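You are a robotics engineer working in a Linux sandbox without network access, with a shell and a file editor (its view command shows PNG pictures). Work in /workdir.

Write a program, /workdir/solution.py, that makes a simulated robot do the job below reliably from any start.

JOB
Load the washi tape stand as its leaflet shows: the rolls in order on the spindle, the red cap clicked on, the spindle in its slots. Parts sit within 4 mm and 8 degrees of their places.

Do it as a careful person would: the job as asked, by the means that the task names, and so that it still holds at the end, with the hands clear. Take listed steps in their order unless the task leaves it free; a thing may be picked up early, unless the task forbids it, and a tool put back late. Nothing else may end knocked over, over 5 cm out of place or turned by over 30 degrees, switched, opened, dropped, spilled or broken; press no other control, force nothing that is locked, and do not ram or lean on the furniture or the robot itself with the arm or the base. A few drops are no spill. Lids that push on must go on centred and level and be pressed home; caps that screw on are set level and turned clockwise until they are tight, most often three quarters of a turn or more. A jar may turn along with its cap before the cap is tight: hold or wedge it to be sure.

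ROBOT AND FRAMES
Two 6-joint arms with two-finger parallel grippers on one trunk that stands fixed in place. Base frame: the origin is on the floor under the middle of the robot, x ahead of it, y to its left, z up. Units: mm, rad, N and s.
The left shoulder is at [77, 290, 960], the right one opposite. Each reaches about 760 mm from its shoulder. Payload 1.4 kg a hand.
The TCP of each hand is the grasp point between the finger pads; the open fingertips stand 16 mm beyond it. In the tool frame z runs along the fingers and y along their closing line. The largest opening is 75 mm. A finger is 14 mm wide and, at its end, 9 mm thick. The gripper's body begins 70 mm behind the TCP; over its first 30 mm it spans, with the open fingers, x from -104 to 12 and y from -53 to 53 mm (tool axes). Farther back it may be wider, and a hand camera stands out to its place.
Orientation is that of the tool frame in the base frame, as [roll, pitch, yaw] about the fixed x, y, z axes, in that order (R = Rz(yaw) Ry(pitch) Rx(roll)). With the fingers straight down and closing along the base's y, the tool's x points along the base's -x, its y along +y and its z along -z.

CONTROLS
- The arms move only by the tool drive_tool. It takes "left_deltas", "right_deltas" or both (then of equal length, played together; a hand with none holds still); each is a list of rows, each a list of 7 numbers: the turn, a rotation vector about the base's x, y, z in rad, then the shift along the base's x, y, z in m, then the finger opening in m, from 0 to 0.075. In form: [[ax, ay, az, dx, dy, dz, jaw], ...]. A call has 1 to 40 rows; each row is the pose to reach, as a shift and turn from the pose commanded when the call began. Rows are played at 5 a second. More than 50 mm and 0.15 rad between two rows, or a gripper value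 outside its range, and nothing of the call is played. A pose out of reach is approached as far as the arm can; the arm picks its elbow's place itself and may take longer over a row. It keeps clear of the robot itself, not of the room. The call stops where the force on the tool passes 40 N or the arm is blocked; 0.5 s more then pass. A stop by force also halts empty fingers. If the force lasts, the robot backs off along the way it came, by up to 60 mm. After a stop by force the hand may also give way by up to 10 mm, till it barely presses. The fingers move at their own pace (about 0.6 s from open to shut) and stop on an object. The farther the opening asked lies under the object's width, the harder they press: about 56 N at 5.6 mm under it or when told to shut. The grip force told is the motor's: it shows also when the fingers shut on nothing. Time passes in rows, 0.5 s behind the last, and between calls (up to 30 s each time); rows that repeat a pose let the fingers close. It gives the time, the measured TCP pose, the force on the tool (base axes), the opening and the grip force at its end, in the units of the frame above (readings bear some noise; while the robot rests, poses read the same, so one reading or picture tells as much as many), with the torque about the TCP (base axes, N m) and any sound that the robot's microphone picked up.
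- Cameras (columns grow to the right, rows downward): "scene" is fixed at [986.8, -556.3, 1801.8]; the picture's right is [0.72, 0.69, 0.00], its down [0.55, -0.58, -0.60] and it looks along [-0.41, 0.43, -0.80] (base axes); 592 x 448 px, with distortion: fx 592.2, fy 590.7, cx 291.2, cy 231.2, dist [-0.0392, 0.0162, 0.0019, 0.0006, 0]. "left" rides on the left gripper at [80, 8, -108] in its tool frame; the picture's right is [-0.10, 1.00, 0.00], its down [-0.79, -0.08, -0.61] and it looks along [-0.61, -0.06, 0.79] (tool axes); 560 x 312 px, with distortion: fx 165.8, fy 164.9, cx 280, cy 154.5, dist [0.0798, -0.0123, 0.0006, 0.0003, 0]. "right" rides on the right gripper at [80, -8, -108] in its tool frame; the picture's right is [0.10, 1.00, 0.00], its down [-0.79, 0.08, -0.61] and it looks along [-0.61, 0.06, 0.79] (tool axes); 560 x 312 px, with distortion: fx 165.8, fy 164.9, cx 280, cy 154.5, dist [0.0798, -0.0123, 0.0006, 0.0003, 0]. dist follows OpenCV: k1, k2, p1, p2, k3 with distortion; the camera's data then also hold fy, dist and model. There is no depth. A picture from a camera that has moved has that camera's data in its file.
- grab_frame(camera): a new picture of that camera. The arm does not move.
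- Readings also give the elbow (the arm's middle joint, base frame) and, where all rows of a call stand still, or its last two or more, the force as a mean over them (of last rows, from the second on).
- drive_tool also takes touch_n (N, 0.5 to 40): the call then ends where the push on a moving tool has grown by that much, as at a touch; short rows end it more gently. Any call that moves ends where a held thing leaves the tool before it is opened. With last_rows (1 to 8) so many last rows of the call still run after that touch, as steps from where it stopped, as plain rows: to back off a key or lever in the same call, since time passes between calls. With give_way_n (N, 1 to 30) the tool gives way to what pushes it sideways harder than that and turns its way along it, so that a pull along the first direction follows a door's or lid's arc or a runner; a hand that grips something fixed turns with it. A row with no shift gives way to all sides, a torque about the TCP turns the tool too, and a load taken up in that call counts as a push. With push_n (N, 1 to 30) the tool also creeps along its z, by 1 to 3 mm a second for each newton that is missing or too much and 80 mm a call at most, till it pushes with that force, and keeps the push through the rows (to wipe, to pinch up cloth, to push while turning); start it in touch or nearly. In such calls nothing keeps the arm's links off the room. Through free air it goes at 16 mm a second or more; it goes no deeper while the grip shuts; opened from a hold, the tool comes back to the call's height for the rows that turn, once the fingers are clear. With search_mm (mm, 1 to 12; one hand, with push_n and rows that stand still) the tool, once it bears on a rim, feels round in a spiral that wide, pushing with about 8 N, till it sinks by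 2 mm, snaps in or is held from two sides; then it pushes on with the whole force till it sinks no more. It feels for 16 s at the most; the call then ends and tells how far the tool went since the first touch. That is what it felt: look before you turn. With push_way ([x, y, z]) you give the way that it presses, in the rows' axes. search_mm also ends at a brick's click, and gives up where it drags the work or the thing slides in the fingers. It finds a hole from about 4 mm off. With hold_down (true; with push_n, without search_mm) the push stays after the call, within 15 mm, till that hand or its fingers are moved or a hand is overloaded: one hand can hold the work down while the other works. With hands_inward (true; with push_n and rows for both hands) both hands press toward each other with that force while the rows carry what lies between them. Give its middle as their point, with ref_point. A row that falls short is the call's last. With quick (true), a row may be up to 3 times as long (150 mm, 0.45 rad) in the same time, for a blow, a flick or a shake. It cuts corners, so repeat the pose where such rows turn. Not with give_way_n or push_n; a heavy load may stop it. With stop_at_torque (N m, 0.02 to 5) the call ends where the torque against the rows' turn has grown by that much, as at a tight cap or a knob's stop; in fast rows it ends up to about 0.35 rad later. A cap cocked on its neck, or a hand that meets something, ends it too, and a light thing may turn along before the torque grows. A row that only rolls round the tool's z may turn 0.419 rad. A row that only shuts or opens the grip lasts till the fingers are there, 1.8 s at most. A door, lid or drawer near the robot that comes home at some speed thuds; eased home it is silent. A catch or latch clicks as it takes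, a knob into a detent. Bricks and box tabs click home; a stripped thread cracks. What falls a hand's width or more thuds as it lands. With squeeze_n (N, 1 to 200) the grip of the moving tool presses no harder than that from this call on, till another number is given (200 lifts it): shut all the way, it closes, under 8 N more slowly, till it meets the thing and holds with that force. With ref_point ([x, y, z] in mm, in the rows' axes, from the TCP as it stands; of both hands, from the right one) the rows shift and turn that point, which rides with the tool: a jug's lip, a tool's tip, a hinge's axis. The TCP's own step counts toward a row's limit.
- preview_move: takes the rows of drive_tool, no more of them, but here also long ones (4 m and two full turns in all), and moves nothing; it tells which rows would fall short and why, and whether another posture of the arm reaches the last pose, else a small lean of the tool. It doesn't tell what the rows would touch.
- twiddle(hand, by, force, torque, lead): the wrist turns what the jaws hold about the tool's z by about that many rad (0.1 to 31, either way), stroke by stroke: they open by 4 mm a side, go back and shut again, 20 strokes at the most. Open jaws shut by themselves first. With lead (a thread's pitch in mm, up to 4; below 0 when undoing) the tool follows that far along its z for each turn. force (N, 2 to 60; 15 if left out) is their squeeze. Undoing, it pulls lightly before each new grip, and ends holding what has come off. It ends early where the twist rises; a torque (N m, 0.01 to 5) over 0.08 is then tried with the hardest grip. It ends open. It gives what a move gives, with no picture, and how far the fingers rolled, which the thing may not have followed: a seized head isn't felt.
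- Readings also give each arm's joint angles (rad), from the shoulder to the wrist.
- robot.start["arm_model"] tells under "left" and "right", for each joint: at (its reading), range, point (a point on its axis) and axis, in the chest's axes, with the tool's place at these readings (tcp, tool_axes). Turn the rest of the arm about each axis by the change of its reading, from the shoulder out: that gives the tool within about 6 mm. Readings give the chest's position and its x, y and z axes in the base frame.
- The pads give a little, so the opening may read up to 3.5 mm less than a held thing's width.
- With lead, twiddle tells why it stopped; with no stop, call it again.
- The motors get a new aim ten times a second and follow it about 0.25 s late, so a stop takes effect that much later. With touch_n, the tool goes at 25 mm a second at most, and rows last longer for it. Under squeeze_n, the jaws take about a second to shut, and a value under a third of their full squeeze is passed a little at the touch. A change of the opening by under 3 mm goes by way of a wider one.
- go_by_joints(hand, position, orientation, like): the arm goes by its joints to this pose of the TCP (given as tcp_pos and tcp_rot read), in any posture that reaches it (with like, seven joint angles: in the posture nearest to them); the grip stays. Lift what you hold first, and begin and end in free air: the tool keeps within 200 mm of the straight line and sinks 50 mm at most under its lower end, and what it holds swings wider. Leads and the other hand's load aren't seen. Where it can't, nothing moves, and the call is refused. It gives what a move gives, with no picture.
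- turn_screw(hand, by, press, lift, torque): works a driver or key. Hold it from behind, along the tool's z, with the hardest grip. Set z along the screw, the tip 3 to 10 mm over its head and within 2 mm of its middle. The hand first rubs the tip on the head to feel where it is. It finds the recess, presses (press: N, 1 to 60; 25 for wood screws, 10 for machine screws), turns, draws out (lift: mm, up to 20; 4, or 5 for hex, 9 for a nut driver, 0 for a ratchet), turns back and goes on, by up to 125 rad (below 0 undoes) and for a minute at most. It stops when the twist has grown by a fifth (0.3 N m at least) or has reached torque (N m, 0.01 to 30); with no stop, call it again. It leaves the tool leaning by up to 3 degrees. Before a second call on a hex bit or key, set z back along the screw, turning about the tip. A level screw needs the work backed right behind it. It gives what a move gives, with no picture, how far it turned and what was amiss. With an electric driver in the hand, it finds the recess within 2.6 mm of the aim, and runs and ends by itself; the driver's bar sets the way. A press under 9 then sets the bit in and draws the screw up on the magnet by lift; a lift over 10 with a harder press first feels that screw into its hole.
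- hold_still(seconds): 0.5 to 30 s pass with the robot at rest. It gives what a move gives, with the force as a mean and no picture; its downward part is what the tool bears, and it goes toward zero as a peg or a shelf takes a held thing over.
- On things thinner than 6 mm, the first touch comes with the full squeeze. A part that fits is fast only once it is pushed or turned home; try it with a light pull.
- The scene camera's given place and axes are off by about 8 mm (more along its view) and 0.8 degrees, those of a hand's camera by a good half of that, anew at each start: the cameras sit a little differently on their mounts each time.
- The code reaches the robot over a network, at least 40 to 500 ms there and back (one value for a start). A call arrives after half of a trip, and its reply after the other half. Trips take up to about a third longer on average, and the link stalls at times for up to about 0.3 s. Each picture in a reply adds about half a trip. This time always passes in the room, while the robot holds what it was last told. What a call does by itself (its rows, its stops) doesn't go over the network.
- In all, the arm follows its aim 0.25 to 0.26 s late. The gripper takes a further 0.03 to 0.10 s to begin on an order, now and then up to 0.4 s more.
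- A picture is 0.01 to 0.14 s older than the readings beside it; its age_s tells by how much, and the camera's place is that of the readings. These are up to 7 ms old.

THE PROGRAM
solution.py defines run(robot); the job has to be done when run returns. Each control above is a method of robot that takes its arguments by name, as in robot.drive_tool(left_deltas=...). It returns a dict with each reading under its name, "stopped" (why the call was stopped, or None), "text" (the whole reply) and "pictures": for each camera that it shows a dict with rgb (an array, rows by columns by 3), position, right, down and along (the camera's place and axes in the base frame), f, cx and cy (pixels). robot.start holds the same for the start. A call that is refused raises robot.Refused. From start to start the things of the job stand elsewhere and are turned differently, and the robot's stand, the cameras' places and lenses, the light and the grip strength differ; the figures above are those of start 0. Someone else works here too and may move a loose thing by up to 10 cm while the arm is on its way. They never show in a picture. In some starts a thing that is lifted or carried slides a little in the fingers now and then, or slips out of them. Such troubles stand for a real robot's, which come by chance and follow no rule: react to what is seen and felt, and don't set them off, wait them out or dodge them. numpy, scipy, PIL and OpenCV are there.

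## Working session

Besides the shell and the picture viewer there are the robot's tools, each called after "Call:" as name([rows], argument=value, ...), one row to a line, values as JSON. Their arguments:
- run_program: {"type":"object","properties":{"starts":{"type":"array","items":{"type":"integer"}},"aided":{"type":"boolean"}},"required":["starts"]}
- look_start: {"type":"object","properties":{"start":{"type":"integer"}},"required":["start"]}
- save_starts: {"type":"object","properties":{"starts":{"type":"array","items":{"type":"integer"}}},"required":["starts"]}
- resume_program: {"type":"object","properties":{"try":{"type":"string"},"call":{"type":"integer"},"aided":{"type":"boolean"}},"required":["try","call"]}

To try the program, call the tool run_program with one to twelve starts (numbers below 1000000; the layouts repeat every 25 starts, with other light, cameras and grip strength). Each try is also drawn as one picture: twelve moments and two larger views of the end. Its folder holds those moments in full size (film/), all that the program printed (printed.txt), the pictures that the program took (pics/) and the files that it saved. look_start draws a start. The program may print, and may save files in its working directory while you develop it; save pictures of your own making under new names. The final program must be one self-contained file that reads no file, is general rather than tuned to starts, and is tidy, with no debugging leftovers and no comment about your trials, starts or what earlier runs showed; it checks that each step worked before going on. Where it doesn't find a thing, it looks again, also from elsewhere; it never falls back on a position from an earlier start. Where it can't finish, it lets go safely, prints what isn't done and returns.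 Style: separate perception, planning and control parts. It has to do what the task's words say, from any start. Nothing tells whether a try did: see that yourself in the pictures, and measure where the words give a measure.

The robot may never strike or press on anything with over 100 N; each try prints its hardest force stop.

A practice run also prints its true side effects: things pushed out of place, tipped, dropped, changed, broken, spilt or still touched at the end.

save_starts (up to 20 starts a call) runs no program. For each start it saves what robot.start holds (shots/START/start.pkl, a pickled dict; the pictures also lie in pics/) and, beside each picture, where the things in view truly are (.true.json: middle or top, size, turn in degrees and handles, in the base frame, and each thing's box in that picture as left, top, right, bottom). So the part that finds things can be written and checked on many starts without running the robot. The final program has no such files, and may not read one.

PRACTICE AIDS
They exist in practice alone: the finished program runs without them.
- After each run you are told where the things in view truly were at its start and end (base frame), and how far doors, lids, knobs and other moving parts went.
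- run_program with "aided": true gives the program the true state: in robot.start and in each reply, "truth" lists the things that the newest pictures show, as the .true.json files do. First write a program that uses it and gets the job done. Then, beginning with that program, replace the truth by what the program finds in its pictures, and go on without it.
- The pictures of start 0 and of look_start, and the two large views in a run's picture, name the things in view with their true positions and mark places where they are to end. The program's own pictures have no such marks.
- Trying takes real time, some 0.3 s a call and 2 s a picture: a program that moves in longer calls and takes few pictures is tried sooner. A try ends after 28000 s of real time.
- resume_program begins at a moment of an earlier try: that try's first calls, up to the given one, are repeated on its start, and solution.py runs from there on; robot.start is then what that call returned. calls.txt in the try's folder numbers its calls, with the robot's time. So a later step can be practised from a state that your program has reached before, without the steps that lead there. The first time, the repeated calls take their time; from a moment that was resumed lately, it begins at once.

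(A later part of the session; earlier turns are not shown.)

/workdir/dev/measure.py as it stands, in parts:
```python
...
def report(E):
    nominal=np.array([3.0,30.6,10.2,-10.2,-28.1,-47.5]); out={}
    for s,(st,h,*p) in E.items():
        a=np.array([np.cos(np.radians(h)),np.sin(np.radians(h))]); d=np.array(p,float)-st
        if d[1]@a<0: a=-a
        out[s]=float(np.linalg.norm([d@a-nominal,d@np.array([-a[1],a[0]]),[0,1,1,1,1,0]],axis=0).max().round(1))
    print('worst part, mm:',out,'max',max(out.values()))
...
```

Call:
run_program(starts=[876273,779759,824687,121678,388668,616031,485774,652557,663011,649701,68670,935544])

```text
start 876273: the program ran to its end; ended at 477 s after 205 calls; force stops 0; side effects: none; picture: runs/041_start876273/film.png
truly, at the start (base frame, mm): tape stand middle [416.0, -27.0, 761.0], turned 130.0 degrees; tape spindle middle [594.0, -15.0, 783.0], turned -93.0 degrees; yellow washi tape roll middle [608.0, 110.0, 737.0], turned 4.0 degrees; teal washi tape roll middle [509.0, -221.0, 742.0], turned -97.0 degrees; pink washi tape roll middle [529.0, 70.0, 737.0], turned 166.0 degrees; blue washi tape roll middle [545.0, -134.0, 740.0], turned -37.0 degrees; spindle cap middle [323.0, 109.0, 739.0], turned 127.0 degrees; tape stand leaflet middle [704.0, 220.0, 863.0], turned -45.0 degrees; carousel knob middle [636.0, -276.0, 743.0], turned -45.0 degrees
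truly, at the end (base frame, mm): tape stand middle [416.0, -27.0, 761.0], turned 130.0 degrees; tape spindle middle [417.0, -29.0, 776.0], turned -140.0 degrees; yellow washi tape roll middle [435.0, -50.0, 775.0], turned -140.0 degrees; teal washi tape roll middle [422.0, -34.0, 775.0], turned -139.0 degrees; pink washi tape roll middle [408.0, -18.0, 775.0], turned 40.0 degrees; blue washi tape roll middle [396.0, -5.0, 775.0], turned -140.0 degrees; spindle cap middle [384.0, 10.0, 776.0], turned 40.0 degrees
Done: the rolls and the cap are on the spindle, and it lies in the stand.

start 779759: the program ran to its end; ended at 415 s after 197 calls; force stops 0; side effects: none; picture: runs/041_start779759/film.png
truly, at the start (base frame, mm): tape stand middle [517.0, -63.0, 761.0], turned -119.0 degrees; tape spindle middle [401.0, -2.0, 783.0], turned -89.0 degrees; yellow washi tape roll middle [690.0, -7.0, 737.0], turned -7.0 degrees; teal washi tape roll middle [571.0, -227.0, 742.0], turned 26.0 degrees; pink washi tape roll middle [543.0, 124.0, 737.0], turned 21.0 degrees; blue washi tape roll middle [317.0, 55.0, 740.0], turned 69.0 degrees; spindle cap middle [407.0, 99.0, 739.0], turned -172.0 degrees; carousel knob middle [636.0, -276.0, 743.0], turned -45.0 degrees
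truly, at the end (base frame, mm): tape stand middle [517.0, -63.0, 761.0], turned -119.0 degrees; tape spindle middle [518.0, -61.0, 776.0], turned 151.0 degrees; yellow washi tape roll middle [532.0, -37.0, 775.0], turned -29.0 degrees; teal washi tape roll middle [521.0, -56.0, 775.0], turned -29.0 degrees; pink washi tape roll middle [511.0, -74.0, 775.0], turned -29.0 degrees; blue washi tape roll middle [503.0, -89.0, 775.0], turned -29.0 degrees; spindle cap middle [493.0, -105.0, 776.0], turned 150.0 degrees
Setback: the teal did not go over the spindle
Done: the rolls and the cap are on the spindle, and it lies in the stand.

start 824687: the program ran to its end; ended at 455 s after 185 calls; force stops 0; side effects: none; picture: runs/041_start824687/film.png
truly, at the start (base frame, mm): tape stand middle [481.0, -42.0, 761.0], turned -45.0 degrees; tape spindle middle [371.0, 80.0, 783.0], turned 100.0 degrees; yellow washi tape roll middle [645.0, -55.0, 737.0], turned 106.0 degrees; teal washi tape roll middle [586.0, -116.0, 742.0], turned -157.0 degrees; pink washi tape roll middle [522.0, 184.0, 737.0], turned 108.0 degrees; blue washi tape roll middle [567.0, 78.0, 740.0], turned -30.0 degrees; spindle cap middle [444.0, -137.0, 739.0], turned -100.0 degrees; carousel knob middle [636.0, -276.0, 743.0], turned -45.0 degrees; tape stand leaflet middle [734.0, 213.0, 863.0], turned -50.0 degrees
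truly, at the end (base frame, mm): tape stand middle [481.0, -42.0, 761.0], turned -45.0 degrees; tape spindle middle [484.0, -45.0, 776.0], turned -135.0 degrees; yellow washi tape roll middle [504.0, -65.0, 775.0], turned -135.0 degrees; teal washi tape roll middle [489.0, -50.0, 775.0], turned 45.0 degrees; pink washi tape roll middle [474.0, -35.0, 775.0], turned -135.0 degrees; blue washi tape roll middle [462.0, -23.0, 775.0], turned 45.0 degrees; spindle cap middle [448.0, -9.0, 776.0], turned 45.0 degrees
Setback: the cap moved
Done: the rolls and the cap are on the spindle, and it lies in the stand.

start 121678: the program ran to its end; ended at 426 s after 164 calls; force stops 0; side effects: none; picture: runs/041_start121678/film.png
truly, at the start (base frame, mm): tape stand middle [525.0, 16.0, 761.0], turned -44.0 degrees; tape spindle middle [502.0, 186.0, 783.0], turned -69.0 degrees; yellow washi tape roll middle [405.0, 209.0, 737.0], turned -1.0 degrees; teal washi tape roll middle [383.0, 42.0, 742.0], turned 175.0 degrees; pink washi tape roll middle [326.0, 107.0, 737.0], turned 78.0 degrees; blue washi tape roll middle [261.0, 186.0, 740.0], turned 77.0 degrees; spindle cap middle [341.0, 260.0, 739.0], turned -136.0 degrees; tape stand leaflet middle [653.0, 333.0, 863.0], turned -45.0 degrees; carousel knob middle [601.0, -170.0, 743.0], turned -45.0 degrees
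truly, at the end (base frame, mm): tape stand middle [525.0, 16.0, 761.0], turned -44.0 degrees; tape spindle middle [527.0, 13.0, 776.0], turned 46.0 degrees; yellow washi tape roll middle [548.0, -6.0, 775.0], turned 46.0 degrees; teal washi tape roll middle [532.0, 8.0, 775.0], turned -133.0 degrees; pink washi tape roll middle [517.0, 23.0, 775.0], turned -134.0 degrees; blue washi tape roll middle [505.0, 35.0, 775.0], turned -134.0 degrees; spindle cap middle [491.0, 48.0, 776.0], turned -134.0 degrees; tape stand leaflet middle [653.0, 333.0, 863.0], turned -45.0 degrees
Setback: the yellow moved
Done: the rolls and the cap are on the spindle, and it lies in the stand.

start 388668: the program ran to its end; ended at 362 s after 188 calls; force stops 0; side effects: none; picture: runs/041_start388668/film.png
truly, at the start (base frame, mm): tape stand middle [576.0, 117.0, 761.0], turned -74.0 degrees; tape spindle middle [372.0, 315.0, 783.0], turned -68.0 degrees; yellow washi tape roll middle [558.0, 288.0, 737.0], turned -34.0 degrees; teal washi tape roll middle [571.0, -84.0, 742.0], turned 152.0 degrees; pink washi tape roll middle [475.0, 64.0, 737.0], turned 146.0 degrees; blue washi tape roll middle [503.0, 352.0, 740.0], turned 1.0 degrees; spindle cap middle [449.0, 234.0, 739.0], turned 31.0 degrees
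truly, at the end (base frame, mm): tape stand middle [576.0, 117.0, 761.0], turned -74.0 degrees; tape spindle middle [577.0, 115.0, 776.0], turned 18.0 degrees; yellow washi tape roll middle [585.0, 88.0, 775.0], turned 17.0 degrees; teal washi tape roll middle [579.0, 108.0, 775.0], turned -164.0 degrees; pink washi tape roll middle [573.0, 128.0, 775.0], turned -164.0 degrees; blue washi tape roll middle [568.0, 145.0, 775.0], turned 16.0 degrees; spindle cap middle [563.0, 163.0, 776.0], turned 16.0 degrees
Done: the rolls and the cap are on the spindle, and it lies in the stand.

start 616031: the program ran to its end; ended at 447 s after 190 calls; force stops 0; side effects: none; picture: runs/041_start616031/film.png
truly, at the start (base frame, mm): tape stand middle [474.0, 72.0, 761.0], turned -179.0 degrees; tape spindle middle [372.0, 4.0, 783.0], turned -87.0 degrees; yellow washi tape roll middle [632.0, 75.0, 737.0], turned -52.0 degrees; teal washi tape roll middle [519.0, -102.0, 742.0], turned 122.0 degrees; pink washi tape roll middle [577.0, 134.0, 737.0], turned 49.0 degrees; blue washi tape roll middle [511.0, 206.0, 740.0], turned 139.0 degrees; spindle cap middle [316.0, 218.0, 739.0], turned -36.0 degrees; tape stand leaflet middle [703.0, 310.0, 863.0], turned -51.0 degrees; carousel knob middle [601.0, -170.0, 743.0], turned -45.0 degrees
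truly, at the end (base frame, mm): tape stand middle [479.0, 127.0, 761.0], turned 178.0 degrees; tape spindle middle [483.0, 127.0, 776.0], turned 88.0 degrees; yellow washi tape roll middle [510.0, 125.0, 775.0], turned 88.0 degrees; teal washi tape roll middle [490.0, 127.0, 775.0], turned -92.0 degrees; pink washi tape roll middle [470.0, 127.0, 775.0], turned 87.0 degrees; blue washi tape roll middle [452.0, 128.0, 775.0], turned -92.0 degrees; spindle cap middle [433.0, 129.0, 776.0], turned 88.0 degrees
Setback: the stand moved
Done: the rolls and the cap are on the spindle, and it lies in the stand.

start 485774: the program ran to its end; ended at 407 s after 157 calls; force stops 0; side effects: none; picture: runs/041_start485774/film.png
truly, at the start (base frame, mm): tape stand middle [427.0, 168.0, 761.0], turned -156.0 degrees; tape spindle middle [464.0, -16.0, 783.0], turned 95.0 degrees; yellow washi tape roll middle [392.0, -28.0, 737.0], turned -161.0 degrees; teal washi tape roll middle [463.0, -114.0, 742.0], turned -95.0 degrees; pink washi tape roll middle [545.0, -122.0, 737.0], turned -88.0 degrees; blue washi tape roll middle [553.0, 161.0, 740.0], turned 5.0 degrees; spindle cap middle [628.0, -83.0, 739.0], turned -124.0 degrees; bearing ring middle [400.0, -375.0, 734.0], turned -90.0 degrees; carousel knob middle [405.0, -295.0, 743.0], turned -90.0 degrees; yellow pen cup middle [420.0, -632.0, 774.0], turned -98.0 degrees; carousel foot middle [480.0, -510.0, 805.0], turned -90.0 degrees; blue pen cup middle [427.0, -735.0, 762.0], turned 5.0 degrees; carousel turntable middle [565.0, -315.0, 786.0], turned -70.0 degrees; teal pen cup middle [589.0, -638.0, 768.0], turned 82.0 degrees
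truly, at the end (base frame, mm): tape stand middle [427.0, 168.0, 761.0], turned -156.0 degrees; tape spindle middle [430.0, 169.0, 776.0], turned 114.0 degrees; yellow washi tape roll middle [455.0, 181.0, 775.0], turned -66.0 degrees; teal washi tape roll middle [436.0, 172.0, 775.0], turned -66.0 degrees; pink washi tape roll middle [417.0, 163.0, 775.0], turned 114.0 degrees; blue washi tape roll middle [401.0, 156.0, 775.0], turned 114.0 degrees; spindle cap middle [384.0, 148.0, 776.0], turned -66.0 degrees; carousel knob middle [405.0, -295.0, 743.0], turned -90.0 degrees; bearing ring middle [400.0, -375.0, 734.0], turned -90.0 degrees; carousel foot middle [480.0, -510.0, 805.0], turned -90.0 degrees; carousel turntable middle [565.0, -315.0, 786.0], turned -70.0 degrees; yellow pen cup middle [420.0, -632.0, 774.0], turned -98.0 degrees
Setback: the yellow moved
Done: the rolls and the cap are on the spindle, and it lies in the stand.

start 652557: the program ran to its end; ended at 368 s after 161 calls; force stops 0; side effects: none; picture: runs/041_start652557/film.png
truly, at the start (base frame, mm): tape stand middle [473.0, -34.0, 761.0], turned -90.0 degrees; tape spindle middle [466.0, 112.0, 783.0], turned 179.0 degrees; yellow washi tape roll middle [379.0, -153.0, 737.0], turned 113.0 degrees; teal washi tape roll middle [574.0, -151.0, 742.0], turned 85.0 degrees; pink washi tape roll middle [555.0, 107.0, 737.0], turned -99.0 degrees; blue washi tape roll middle [426.0, 197.0, 740.0], turned -47.0 degrees; spindle cap middle [382.0, 77.0, 739.0], turned 88.0 degrees; carousel knob middle [405.0, -295.0, 743.0], turned -90.0 degrees; bearing ring middle [400.0, -375.0, 734.0], turned -90.0 degrees; carousel turntable middle [565.0,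 -315.0, 786.0], turned -70.0 degrees
truly, at the end (base frame, mm): tape stand middle [473.0, -34.0, 761.0], turned -90.0 degrees; tape spindle middle [473.0, -37.0, 776.0], turned 0.0 degrees; yellow washi tape roll middle [473.0, -65.0, 775.0], turned 1.0 degrees; teal washi tape roll middle [473.0, -44.0, 775.0], turned 1.0 degrees; pink washi tape roll middle [472.0, -23.0, 775.0], turned -179.0 degrees; blue washi tape roll middle [472.0, -6.0, 775.0], turned -180.0 degrees; spindle cap middle [472.0, 13.0, 776.0], turned 0.0 degrees; carousel knob middle [405.0, -295.0, 743.0], turned -90.0 degrees; bearing ring middle [400.0, -375.0, 734.0], turned -90.0 degrees; carousel foot middle [480.0, -510.0, 805.0], turned -90.0 degrees; carousel turntable middle [565.0, -315.0, 786.0], turned -70.0 degrees; yellow pen cup middle [420.0, -632.0, 774.0], turned -98.0 degrees
Done: the rolls and the cap are on the spindle, and it lies in the stand.

start 663011: the program ran to its end; ended at 394 s after 187 calls; force stops 0; side effects: none; picture: runs/041_start663011/film.png
truly, at the start (base frame, mm): tape stand middle [497.0, 20.0, 761.0], turned -127.0 degrees; tape spindle middle [507.0, -108.0, 783.0], turned 135.0 degrees; yellow washi tape roll middle [677.0, 48.0, 737.0], turned 64.0 degrees; teal washi tape roll middle [570.0, -166.0, 742.0], turned -15.0 degrees; pink washi tape roll middle [328.0, 116.0, 737.0], turned 41.0 degrees; blue washi tape roll middle [532.0, 160.0, 740.0], turned -39.0 degrees; spindle cap middle [389.0, 54.0, 739.0], turned -84.0 degrees; tape stand leaflet middle [710.0, 261.0, 863.0], turned -39.0 degrees
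truly, at the end (base frame, mm): tape stand middle [497.0, 20.0, 761.0], turned -127.0 degrees; tape spindle middle [499.0, 22.0, 776.0], turned -37.0 degrees; yellow washi tape roll middle [516.0, 45.0, 775.0], turned 143.0 degrees; teal washi tape roll middle [503.0, 28.0, 775.0], turned 143.0 degrees; pink washi tape roll middle [491.0, 11.0, 775.0], turned 143.0 degrees; blue washi tape roll middle [481.0, -3.0, 775.0], turned 143.0 degrees; spindle cap middle [469.0, -18.0, 776.0], turned -37.0 degrees
Setback: the teal moved
Done: the rolls and the cap are on the spindle, and it lies in the stand.

start 649701: the program ran to its end; ended at 368 s after 168 calls; force stops 0; side effects: none; picture: runs/041_start649701/film.png
truly, at the start (base frame, mm): tape stand middle [477.0, -5.0, 761.0], turned 13.0 degrees; tape spindle middle [453.0, 179.0, 783.0], turned 52.0 degrees; yellow washi tape roll middle [531.0, 105.0, 737.0], turned -133.0 degrees; teal washi tape roll middle [553.0, -135.0, 742.0], turned 77.0 degrees; pink washi tape roll middle [622.0, 12.0, 737.0], turned 117.0 degrees; blue washi tape roll middle [391.0, 120.0, 740.0], turned -97.0 degrees; spindle cap middle [417.0, 252.0, 739.0], turned -104.0 degrees; carousel knob middle [636.0, -205.0, 743.0], turned -45.0 degrees
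truly, at the end (base frame, mm): tape stand middle [477.0, -5.0, 761.0], turned 13.0 degrees; tape spindle middle [480.0, -5.0, 776.0], turned 104.0 degrees; yellow washi tape roll middle [507.0, 2.0, 775.0], turned -76.0 degrees; teal washi tape roll middle [487.0, -3.0, 775.0], turned -77.0 degrees; pink washi tape roll middle [466.0, -8.0, 775.0], turned -76.0 degrees; blue washi tape roll middle [449.0, -12.0, 775.0], turned 104.0 degrees; spindle cap middle [431.0, -16.0, 776.0], turned -76.0 degrees
Done: the rolls and the cap are on the spindle, and it lies in the stand.

start 68670: the program ran to its end; ended at 567 s after 231 calls; force stops 0; side effects: none; picture: runs/041_start68670/film.png
truly, at the start (base frame, mm): tape stand middle [568.0, -116.0, 761.0], turned 48.0 degrees; tape spindle middle [334.0, -30.0, 783.0], turned -159.0 degrees; yellow washi tape roll middle [514.0, -235.0, 737.0], turned 118.0 degrees; teal washi tape roll middle [693.0, -52.0, 742.0], turned 111.0 degrees; pink washi tape roll middle [447.0, -19.0, 737.0], turned -86.0 degrees; blue washi tape roll middle [390.0, -93.0, 740.0], turned -9.0 degrees; spindle cap middle [547.0, 94.0, 739.0], turned 128.0 degrees; carousel knob middle [672.0, -382.0, 743.0], turned -45.0 degrees
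truly, at the end (base frame, mm): tape stand middle [568.0, -116.0, 761.0], turned 48.0 degrees; tape spindle middle [569.0, -114.0, 776.0], turned -42.0 degrees; yellow washi tape roll middle [588.0, -93.0, 775.0], turned -42.0 degrees; teal washi tape roll middle [574.0, -108.0, 775.0], turned 138.0 degrees; pink washi tape roll middle [560.0, -124.0, 775.0], turned -42.0 degrees; blue washi tape roll middle [548.0, -137.0, 775.0], turned 138.0 degrees; spindle cap middle [535.0, -151.0, 776.0], turned -42.0 degrees
Setback: the cap did not go over the spindle
Done: the rolls and the cap are on the spindle, and it lies in the stand.

start 935544: the program ran to its end; ended at 351 s after 164 calls; force stops 0; side effects: none; picture: runs/041_start935544/film.png
truly, at the start (base frame, mm): tape stand middle [353.0, -72.0, 761.0], turned 101.0 degrees; tape spindle middle [335.0, 90.0, 783.0], turned -40.0 degrees; yellow washi tape roll middle [473.0, -115.0, 737.0], turned 157.0 degrees; teal washi tape roll middle [599.0, -61.0, 742.0], turned -26.0 degrees; pink washi tape roll middle [660.0, 80.0, 737.0], turned 98.0 degrees; blue washi tape roll middle [466.0, 2.0, 740.0], turned -97.0 degrees; spindle cap middle [539.0, 73.0, 739.0], turned -94.0 degrees; tape stand leaflet middle [565.0, 320.0, 863.0], turned 4.0 degrees
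truly, at the end (base frame, mm): tape stand middle [353.0, -72.0, 761.0], turned 101.0 degrees; tape spindle middle [353.0, -74.0, 776.0], turned -169.0 degrees; yellow washi tape roll middle [359.0, -101.0, 775.0], turned 11.0 degrees; teal washi tape roll middle [354.0, -82.0, 775.0], turned -169.0 degrees; pink washi tape roll middle [351.0, -60.0, 775.0], turned 11.0 degrees; blue washi tape roll middle [347.0, -43.0, 775.0], turned -169.0 degrees; spindle cap middle [344.0, -24.0, 776.0], turned 11.0 degrees; tape stand leaflet middle [565.0, 320.0, 863.0], turned 4.0 degrees
Setback: the cap moved
Done: the rolls and the cap are on the spindle, and it lies in the stand.
```

```bash
cd /workdir && md5sum solution.py && cat dev/m037.py && cat dev/measure.py && ls | head -80
```

```text
7a4c91e518c452858fe14f0c1b5d671b  solution.py
from measure import report
report({
41024:((427,168),-156,(429,169),(455,180),(435,171),(416,163),(400,156),(383,148)),
52002:((363,210),-175,(366,210),(394,213),(373,210),(352,209),(335,207),(316,205)),
63113:((308,32),-85,(308,29),(310,1),(309,22),(307,43),(306,61),(304,80)),
74245:((569,-117),47,(570,-115),(589,-95),(574,-111),(560,-125),(549,-138),(535,-152)),
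85397:((519,82),49,(521,84),(539,105),(526,90),(512,74),(500,61),(488,46)),
96510:((545,152),-43,(548,149),(569,130),(553,145),(538,158),(526,171),(512,184)),
107631:((474,72),-179,(476,72),(504,73),(482,72),(462,71),(445,71),(426,70)),
218742:((376,173),1,(380,173),(407,174),(386,173),(366,173),(348,172),(329,172)),
329859:((517,-63),-119,(518,-62),(532,-37),(522,-56),(511,-74),(503,-89),(493,-106)),
430966:((596,31),178,(598,31),(626,30),(605,31),(584,32),(566,32),(547,33)),
541073:((416,-27),130,(417,-29),(435,-51),(422,-35),(408,-19),(396,-5),(384,9)),
652180:((464,260),147,(468,257),(491,242),(473,254),(456,265),(441,275),(425,285))})
import numpy as np
# stand xy, heading ; spindle, yellow, teal, pink, blue, cap (xy) as reported at the end of each try (z: 776, rolls 775)
E={
200:((509,-90),178,(513,-89),(541,-91),(520,-90),(499,-89),(482,-88),(463,-88)),
201:((477,-5),13,(480,-5),(507,2),(486,-3),(467,-8),(450,-12),(431,-16)),
202:((364,209),-175,(368,210),(395,212),(375,210),(354,209),(336,207),(317,206)),
203:((525,16),-44,(528,13),(548,-6),(532,8),(517,22),(505,35),(491,48)),
204:((457,90),-15,(461,88),(487,82),(467,87),(447,92),(430,96),(412,101)),
205:((464,260),147,(467,258),(490,243),(472,254),(455,265),(440,275),(424,286)),
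206:((474,72),-179,(477,72),(505,73),(485,72),(464,72),(446,71),(427,71)),
207:((473,-34),-90,(473,-37),(473,-65),(473,-44),(473,-23),(473,-6),(472,13)),
208:((422,6),-126,(424,8),(440,31),(428,14),(416,-4),(405,-17),(394,-33)),
209:((517,-63),-119,(518,-60),(532,-36),(522,-55),(512,-73),(503,-88),(493,-104)),
210:((545,152),-43,(547,150),(567,130),(552,145),(537,159),(524,171),(510,184)),
211:((497,20),-127,(495,17),(479,-4),(492,12),(504,28),(514,42),(526,57)),
212:((481,-42),-45,(483,-45),(503,-65),(489,-51),(474,-35),(461,-23),(448,-9)),
213:((308,32),-85,(309,30),(311,2),(310,23),(308,43),(306,61),(305,80)),
214:((505,150),22,(507,151),(532,162),(514,153),(494,146),(478,139),(461,132)),
215:((464,35),110,(465,33),(474,7),(466,27),(460,46),(454,63),(448,81)),
216:((596,31),178,(598,32),(626,31),(605,32),(584,32),(566,33),(547,34)),
217:((376,173),1,(381,172),(409,173),(388,173),(367,172),(349,172),(330,172)),
218:((576,117),-74,(578,113),(586,86),(580,107),(574,126),(569,143),(564,162)),
219:((353,-72),101,(353,-76),(358,-103),(354,-82),(351,-62),(347,-45),(344,-26)),
220:((574,-120),43,(576,-119),(596,-100),(581,-114),(565,-128),(553,-140),(539,-153)),
221:((543,-34),135,(545,-36),(565,-56),(551,-42),(536,-27),(524,-14),(510,0)),
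222:((519,82),49,(520,84),(539,105),(525,89),(511,74),(500,61),(487,46)),
223:((416,-27),130,(418,-30),(436,-52),(422,-36),(409,-19),(397,-7),(385,8))}
def report(E):
    nominal=np.array([3.0,30.6,10.2,-10.2,-28.1,-47.5]); out={}
    for s,(st,h,*p) in E.items():
        a=np.array([np.cos(np.radians(h)),np.sin(np.radians(h))]); d=np.array(p,float)-st
        if d[1]@a<0: a=-a
        out[s]=float(np.linalg.norm([d@a-nominal,d@np.array([-a[1],a[0]]),[0,1,1,1,1,0]],axis=0).max().round(1))
    print('worst part, mm:',out,'max',max(out.values()))
if __name__=='__main__': report(E)
build.sh
dev
pics
runs
shots
solution.py
solution_clean_v1.py.txt
solution_clean_v2.py.txt
solution_clean_v3.py.txt
src
src_bak1
src_bak10
src_bak11
src_bak12
src_bak2
src_bak3
src_bak4
src_bak5
src_bak6
src_bak7
src_bak8
src_bak9
start0
```

```bash
cd /workdir/dev && cat > m041.py <<'E'
from measure import report
report({
876273:((416,-27),130,(417,-29),(435,-50),(422,-34),(408,-18),(396,-5),(384,10)), 779759:((517,-63),-119,(518,-61),(532,-37),(521,-56),(511,-74),(503,-89),(493,-105)), 824687:((481,-42),-45,(484,-45),(504,-65),(489,-50),(474,-35),(462,-23),(448,-9)), 121678:((525,16),-44,(527,13),(548,-6),(532,8),(517,23),(505,35),(491,48)), 388668:((576,117),-74,(577,115),(585,88),(579,108),(573,128),(568,145),(563,163)), 616031:((479,127),178,(483,127),(510,125),(490,127),(470,127),(452,128),(433,129)), 485774:((427,168),-156,(430,169),(455,181),(436,172),(417,163),(401,156),(384,148)), 652557:((473,-34),-90,(473,-37),(473,-65),(473,-44),(472,-23),(472,-6),(472,13)), 663011:((497,20),-127,(499,22),(516,45),(503,28),(491,11),(481,-3),(469,-18)), 649701:((477,-5),13,(480,-5),(507,2),(487,-3),(466,-8),(449,-12),(431,-16)), 68670:((568,-116),48,(569,-114),(588,-93),(574,-108),(560,-124),(548,-137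),(535,-151)), 935544:((353,-72),101,(353,-74),(359,-101),(354,-82),(351,-60),(347,-43),(344,-24))})
E
python3 m041.py; ls ../runs | tail -3; ls ../runs/041* | head -30
```

```text
worst part, mm: {876273: 2.2, 779759: 2.5, 824687: 2.2, 121678: 1.6, 388668: 1.6, 616031: 1.6, 485774: 1.5, 652557: 1.6, 663011: 1.5, 649701: 1.6, 68670: 1.6, 935544: 2.2} max 2.5
041_start824687
041_start876273
041_start935544
../runs/041_start121678:
calls.txt
film
film.png
pics
printed.txt
solution.py

../runs/041_start388668:
calls.txt
film
film.png
pics
printed.txt
solution.py

../runs/041_start485774:
calls.txt
film
film.png
pics
printed.txt
solution.py

../runs/041_start616031:
calls.txt
film
film.png
pics
printed.txt
```

```bash
cd /workdir && wc -l solution.py && sed -n 1,420p solution.py
```

```text
2422 solution.py
"""Load the washi tape stand: four rolls and the cap on the spindle, the spindle in the slots.

Parts of this file: geometry, perception, planning, control, the job.
Lengths are in mm and angles in rad. A pose is a 4 x 4 matrix; a twist is a shift
followed by a rotation vector, both in the axes of the pose that it changes.
"""
import contextlib
import copy
import itertools

import cv2
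import numpy as np
from scipy.spatial import ConvexHull
from scipy.spatial.transform import Rotation

# ======================================================================================
# Geometry
# ======================================================================================

X, Y, UP = np.eye(3)
TABLE_Z = 730.0
DEG = np.pi / 180


def unit(v):
    return v / np.maximum(np.linalg.norm(v, axis=-1, keepdims=True), 1e-12)


def skew(v):
    return np.array([[0, -v[2], v[1]], [v[2], 0, -v[0]], [-v[1], v[0], 0]])


def turn(rotvec):
    return cv2.Rodrigues(np.array(rotvec, float))[0]


def turns(axis, angles):
    """A stack of rotations about one axis."""
    cross, angles = skew(axis), np.asarray(angles, float)[..., None, None]
    return np.eye(3) + np.sin(angles) * cross + (1 - np.cos(angles)) * cross @ cross


def rotvec_of(rotation):
    flat = Rotation.from_matrix(rotation.reshape(-1, 3, 3)).as_rotvec()
    return flat.reshape(rotation.shape[:-1])


def rigid(position=(0, 0, 0), rotation=np.eye(3)):
    stack = np.broadcast_shapes(np.shape(position)[:-1], np.shape(rotation)[:-2])
    pose = np.zeros(stack + (4, 4))
    pose[..., :3, :3], pose[..., :3, 3], pose[..., 3, 3] = rotation, position, 1
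    return pose


def inverse(pose):
    back = pose[..., :3, :3].swapaxes(-1, -2)
    return rigid(-(back @ pose[..., :3, 3:])[..., 0], back)


def carry(pose, points):
    """A point, or a list of points, moved by a pose or by each of a stack of poses."""
    points = np.asarray(points, float)
    origin = pose[..., :3, 3] if points.ndim == 1 else pose[..., None, :3, 3]
    return points @ pose[..., :3, :3].swapaxes(-1, -2) + origin


def nudge(pose, twist):
    return pose @ rigid(twist[:3], turn(twist[3:]))


def twist_between(a, b):
    step = inverse(a) @ b
    return np.r_[step[:3, 3], rotvec_of(step[:3, :3])]


def adjoint(pose):
    rotation = pose[:3, :3]
    return np.block([[rotation, skew(pose[:3, 3]) @ rotation], [np.zeros((3, 3)), rotation]])


def shifted(pose, shift):
    return rigid(pose[..., :3, 3] + shift, pose[..., :3, :3])


def on_table(x, y, yaw=0.0):
    return rigid((x, y, TABLE_Z), turn(yaw * UP))


def swing(a, b):
    """The smallest rotation that takes direction a to direction b."""
    axis = np.cross(a, b)
    if np.linalg.norm(axis) < 1e-9:
        axis = 1e-9 * np.cross(a, np.eye(3)[np.abs(a).argmin()])
    return turn(unit(axis) * np.arctan2(np.linalg.norm(axis), a @ b))


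def angle_between(a, b):
    return np.arccos(np.clip(unit(a) @ unit(b), -1, 1))


def box_corners(xs, ys, zs):
    return np.array(list(itertools.product(xs, ys, zs)), float)


def ring(radius, z, count):
    angles = np.arange(count) * 2 * np.pi / count
    return np.column_stack([radius * np.cos(angles), radius * np.sin(angles), np.full(count, z)])


class Convex:
    """The convex hull of some corners."""

    def __init__(self, corners):
        self.corners = np.array(corners, float)
        self.hull = ConvexHull(self.corners)
        planes = self.hull.equations
        self.planes = planes[np.unique(planes.round(4), axis=0, return_index=True)[1]]

    def crossing(self, origin, rays):
        """How far along each ray it enters and leaves; it misses where that is out of order."""
        slope = self.planes[:, :3] @ rays.T
        slope[np.abs(slope) < 1e-9] = 1e-9
        reach = -(self.planes[:, :3] @ origin + self.planes[:, 3])[:, None] / slope
        return (np.where(slope < 0, reach, 0).max(axis=0),
                np.where(slope > 0, reach, np.inf).min(axis=0))

    def distance(self, points):
        """A lower bound of each point's distance; negative inside."""
        return (points @ self.planes[:, :3].T + self.planes[:, 3]).max(axis=-1)

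    def skin(self, spacing):
        """Points that cover the surface."""
        points = []
        for triangle in self.corners[self.hull.simplices]:
            n = int(np.ceil(np.linalg.norm(triangle - triangle[[1, 2, 0]], axis=1).max() / spacing))
            shares = [(i, j, n - i - j) for i in range(n + 1) for j in range(n + 1 - i)]
            points.append(np.array(shares) @ triangle / n)
        points = np.vstack([self.corners] + points)
        keep = np.unique((points / (0.8 * spacing)).round(), axis=0, return_index=True)[1]
        return points[np.union1d(keep, np.arange(len(self.corners)))]


class Shape:
    """Convex pieces, each with an optional cut-out, and the edges that can form an outline."""

    def __init__(self, pieces, lines=(), barrels=(), hollow=False):
        self.pieces = pieces
        self.barrels = barrels
        self.hollow = hollow
        self.corners = np.vstack([solid.corners for solid, _ in pieces])
        self.middle = (self.corners.min(axis=0) + self.corners.max(axis=0)) / 2
        self.radius = np.linalg.norm(self.corners - self.middle, axis=1).max()
        self.lines = [self._sample(line) for line in lines]

    @staticmethod
    def _sample(line, spacing=2.5):
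        """Points along a polyline, and the piece of line that each stands for."""
        points, steps = [], []
        for a, b in zip(line[:-1], line[1:]):
            n = max(1, round(np.linalg.norm(b - a) / spacing))
            points.append(a + (np.arange(n)[:, None] + 0.5) / n * (b - a))
            steps.append(np.tile((b - a) / n, (n, 1)))
        return np.vstack(points), np.vstack(steps)

    def edges(self, eye):
        """The sampled edges, with the flanks of round parts as they are seen from eye."""
        samples = list(self.lines)
        for radius, low, high in self.barrels:
            opening = np.arccos(min(1.0, radius / max(np.hypot(eye[0], eye[1]), 1e-6)))
            for angle in np.arctan2(eye[1], eye[0]) + np.array([-opening, opening]):
                x, y = radius * np.cos(angle), radius * np.sin(angle)
                samples.append(self._sample(np.array([[x, y, low], [x, y, high]])))
        return np.vstack([s[0] for s in samples]), np.vstack([s[1] for s in samples])

    def trace(self, origin, rays):
        """The depth along each ray, and whether it meets the shape's own colour there."""
        depth = np.full(len(rays), np.inf)
        coloured = np.zeros(len(rays), bool)
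        for solid, cut in self.pieces:
            near, far = solid.crossing(origin, rays)
            through = np.zeros(len(rays), bool)
            if cut is not None:
                cut_near, cut_far = cut.crossing(origin, rays)
                through = (cut_near <= near) & (near < cut_far)
                near = np.where(through, cut_far, near)
            first = (near < far) & (near < depth)
            depth[first] = near[first]
            coloured[first] = ~(through & self.hollow)[first]
        return depth, coloured

    def distance(self, points):
        return np.min([solid.distance(points) for solid, _ in self.pieces], axis=0)


def closed(points):
    return np.vstack([points, points[:1]])


def turned_shape(steps, bore=None):
    """A round part about its z axis, from steps of (radius, low, high, chamfer at the top)."""
    pieces, lines, barrels = [], [], []
    cut = None
    if bore:
        top = steps[-1][2]
        cut = Convex(np.vstack([ring(bore, -1, 24), ring(bore, top + 1, 24)]))
        lines += [closed(ring(bore, z, 40)) for z in (0, top)]
    for radius, low, high, chamfer in steps:
        rims = [(radius, low), (radius, high - chamfer)]
        if chamfer:
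            rims.append((radius - chamfer, high))
        pieces.append((Convex(np.vstack([ring(r, z, 24) for r, z in rims])), cut))
        lines += [closed(ring(r, z, 48)) for r, z in rims]
        barrels.append((radius, low, high - chamfer))
    return Shape(pieces, lines, barrels, hollow=bool(bore))


def solid_shape(*corner_sets):
    return Shape([(Convex(corners), None) for corners in corner_sets])


# ======================================================================================
# Models: the kit and the robot
# ======================================================================================

LEAFLET_ORDER = ("yellow", "teal", "pink", "blue")
STACK = (*LEAFLET_ORDER, "cap")
ROLL_RADIUS = {"yellow": 23.75, "teal": 25.75, "pink": 22.85, "blue": 24.9}
ROLL_HEIGHT = {"yellow": 14.8, "teal": 24.8, "pink": 14.8, "blue": 19.7}
CORE_RADIUS = 17.15
JOURNAL_RADIUS, FLANGE_RADIUS, PEG_RADIUS = 14.0, 20.0, 6.8
FLANGE_TOP, BARREL_TOP, PEG_TOP = 17.0, 94.5, 107.0
CAP_FLANGE, CAP_HEIGHT = 4.0, 18.0
BETWEEN_FLANGES = 55.7
END_PLAY = 2.6
SLOT_RADIUS, SLOT_CENTRE, STAND_TOP = 15.0, 46.0, 61.8


def stand_shape():
    """A base and two slotted uprights; the slots' axis is the x axis."""
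    length, width, base = 57.6, 39.9, 14.0
    rim = np.array([(length, width), (-length, width), (-length, -width), (length, -width)])
    pieces = [(Convex(box_corners((-length, length), (-width, width), (0, base))), None)]
    lines = [closed(np.column_stack([rim, np.full(4, z)])) for z in (0, base)]
    lines += [np.array([(x, y, 0), (x, y, base)]) for x, y in rim]
    slot = [(SLOT_RADIUS * np.cos(a), SLOT_CENTRE - SLOT_RADIUS * np.sin(a))
            for a in np.linspace(0, np.pi, 13)]
    horn = [(32, base), (24, STAND_TOP), (19, STAND_TOP), (SLOT_RADIUS, 57)]
    face = horn + slot + [(-y, z) for y, z in horn[::-1]]
    notch = slot + [(y, STAND_TOP + 1) for y in (-SLOT_RADIUS, SLOT_RADIUS)]

    def slab(profile, xs):
        return np.array([(x, y, z) for x in xs for y, z in profile], float)

    for side in (-1, 1):
        xs = (45.0 * side, 54.7 * side)
        pieces.append((Convex(slab(face, xs)), Convex(slab(notch, (44 * side, 56 * side)))))
        lines += [slab(face, [x]) for x in xs] + [slab([face[i]], xs) for i in (1, -2)]
    return Shape(pieces, lines)


SHAPES = {
    "stand": stand_shape(),
    "spindle": turned_shape([(JOURNAL_RADIUS, 0, 14, 0), (FLANGE_RADIUS, 14, FLANGE_TOP, 0),
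                             (JOURNAL_RADIUS, FLANGE_TOP, BARREL_TOP, 2),
                             (PEG_RADIUS, BARREL_TOP, PEG_TOP, 1.7)]),
    "cap": turned_shape([(FLANGE_RADIUS, 0, CAP_FLANGE, 0),
                         (JOURNAL_RADIUS, CAP_FLANGE, CAP_HEIGHT, 0)]),
    **{name: turned_shape([(ROLL_RADIUS[name], 0, ROLL_HEIGHT[name], 0)], bore=CORE_RADIUS)
       for name in LEAFLET_ORDER},
}


def seat_height(name):
    """Where a part's underside belongs on the spindle."""
    if name == "cap":
        return BARREL_TOP
    return FLANGE_TOP + sum(ROLL_HEIGHT[n] + 0.2 for n in LEAFLET_ORDER[:LEAFLET_ORDER.index(name)])


def on_side(height, sag):
    return rigid(height * UP, turn((np.pi / 2 + sag * DEG) * Y))


def upside_down(name):
    """The pose of a roll or the cap that is turned over where it stands."""
    return rigid(2 * SHAPES[name].middle[2] * UP, turn(np.pi * X))


# The two ways round that the spindle can lie in the stand.
SLOT_POSES = [rigid(rotation=turn(heading * UP))
              @ shifted(on_side(SLOT_CENTRE - SLOT_RADIUS + JOURNAL_RADIUS, 0),
                        -BETWEEN_FLANGES * X)
              for heading in (0, np.pi)]

# How each part can rest on the table, the usual way first, and at how many headings to try it.
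RESTS = {
    "stand": [(np.eye(4), np.arange(0, 180, 20))],
    "spindle": [(np.eye(4), [0]), (on_side(21.3, 4.5), np.arange(0, 360, 20))],
    "cap": [(np.eye(4), [0]), (upside_down("cap"), [0]),
            (on_side(19.7, 23), np.arange(0, 360, 30))],
    **{name: [(np.eye(4), [0]), (on_side(ROLL_RADIUS[name], 0), np.arange(0, 180, 20))]
       for name in LEAFLET_ORDER},
}

HANDS = ("left", "right")
FULL_OPENING = 75.0
PAD = np.array([1.0, 0.0, 10.0])
FINGERTIP = np.array([0.0, 0.0, 16.0])
FINGER_SECTIONS = np.array([
    # z, x from, x to, y inside, y outside
    [16, -5.1, 5.3, 0.0, 2.5],
    [9, -11.0, 6.4, -0.2, 3.1],
    [0, -18.8, 6.2, -0.1, 4.7],
    [-15, -32.4, 7.4, 0.8, 6.8],
    [-35, -50.1, 7.1, 2.0, 15.6],
    [-52, -72.2, 7.5, 3.6, 22.2],
])


def other_hand(hand):
    return HANDS[1 - HANDS.index(hand)]


def finger_sections(side, opening):
    return [box_corners((x0, x1), side * (opening / 2 + np.array([y0, y1])), (z,))
            for z, x0, x1, y0, y1 in FINGER_SECTIONS]


def finger_shape(side, opening):
    sections = finger_sections(side, opening)
    pieces = [(Convex(np.vstack(pair)), None) for pair in zip(sections, sections[1:])]
    ridges = [np.array([section[i] for section in sections[:5]]) for i in range(4)]
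    return Shape(pieces, ridges + [closed(sections[0][[0, 1, 3, 2]])])


def finger_bulk(side, opening):
    """What a finger can touch with: its blade, the blade's thick root and its carriage."""
    ys = side * (opening / 2 + np.array([0, 9, 22]))
    blade = [box_corners((-7, 7), ys[:2], (16,)), box_corners((-92, 8), ys[:2], (-54,))]
    return [np.vstack(blade), np.vstack(finger_sections(side, opening)[3:]),
            box_corners((-92, 8), ys[::2], (-54, -68))]


PALM = box_corners((-104, 12), (-53, 53), (-64, -100))
WRIST = np.vstack([ring(36, z, 10) for z in (-100, -200)]) + (-44, 0, 0)
CAMERA_HOUSING = box_corners((-13, 13), (-13, 13), (-24, 1))
CAMERA_ROD = box_corners((-10, 80), (-12, 12), (-112, -130))
LINK_RADIUS = 48.0


def limb(a, b, radius):
    """Corners of a prism round a link from a to b."""
    along = unit(b - a)
    rim = ring(radius, 0, 6) @ swing(UP, along).T
    return np.vstack([rim + a - 0.7 * radius * along, rim + b + 0.7 * radius * along])


def pose_from_reading(reply, hand):
    rotation = Rotation.from_euler("xyz", reply[hand + "_tcp_rot"]).as_matrix()
    return rigid(reply[hand + "_tcp_pos"], rotation)


class Chain:
    """The kinematics of one arm, from the robot's arm model. Works on stacks of postures.

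    The elbow is kept bent: near the straight arm the tool can't be steered finely."""

    LEAST_ELBOW_BEND = 0.46

    def __init__(self, start, hand):
        model = start["arm_model"][hand]
        chest = rigid(start["chest position"], np.array(start["chest axes"]).T)
        limits = np.array(model["range"])
        moving = limits[:, 1] > limits[:, 0]
        self.hand, self.moving = hand, moving
        self.low, self.high = limits[moving].T
        self.low[2] = self.LEAST_ELBOW_BEND
        self.rest = np.array(model["at"])[moving]
        self.points = carry(chest, np.array(model["point"])[moving])
        self.axes = unit(np.array(model["axis"])[moving] @ chest[:3, :3].T)
        axes = Rotation.from_matrix(np.array(model["tool_axes"]).T).as_matrix()
        self.rest_tool = chest @ rigid(model["tcp"], axes)
        self.base = self.points[0]

    def layout(self, joints):
        """The tool's pose, and a point on each joint's axis with that axis."""
        change = np.asarray(joints) - self.rest
        motion = np.tile(np.eye(4), change.shape[:-1] + (1, 1))
        points, axes = [], []
        for i, (point, axis) in enumerate(zip(self.points, self.axes)):
            points.append(carry(motion, point))
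            axes.append(motion[..., :3, :3] @ axis)
            rotation = turns(axis, change[..., i])
            motion = motion @ rigid(point - rotation @ point, rotation)
        return motion @ self.rest_tool, np.stack(points, axis=-2), np.stack(axes, axis=-2)

    def tool(self, joints):
        return self.layout(joints)[0]

    def tool_and_jacobian(self, joints):
        """The tool's pose, and its shift and turn in base axes for each joint's turn."""
        tool, points, axes = self.layout(joints)
        shifts = np.cross(axes, tool[..., None, :3, 3] - points)
        return tool, np.concatenate([shifts, axes], axis=-1).swapaxes(-1, -2)

    def read(self, reply):
        """The posture that the readings of a reply tell."""
        angles = np.array(reply[self.hand + "_joint angles"])[self.moving]
        return self.solve(pose_from_reading(reply, self.hand), angles)[0]

    def facing(self, positions):
        """An elbow-up posture, hand down, that faces each position."""
        sight, rest = positions - self.base, self.points[3] - self.base
        heading = np.arctan2(sight[..., 1], sight[..., 0]) - np.arctan2(rest[1], rest[0])
        joints = np.tile([0, 0.6, 1.5, 0.6, np.pi / 2, 0], heading.shape + (1,))
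        joints[..., 0] = self.rest[0] + heading * self.axes[0, 2]
        return joints

    def solve(self, poses, seed=None, margin=0.0):
        """The postures that come nearest to these poses, and whether they reach them."""
```

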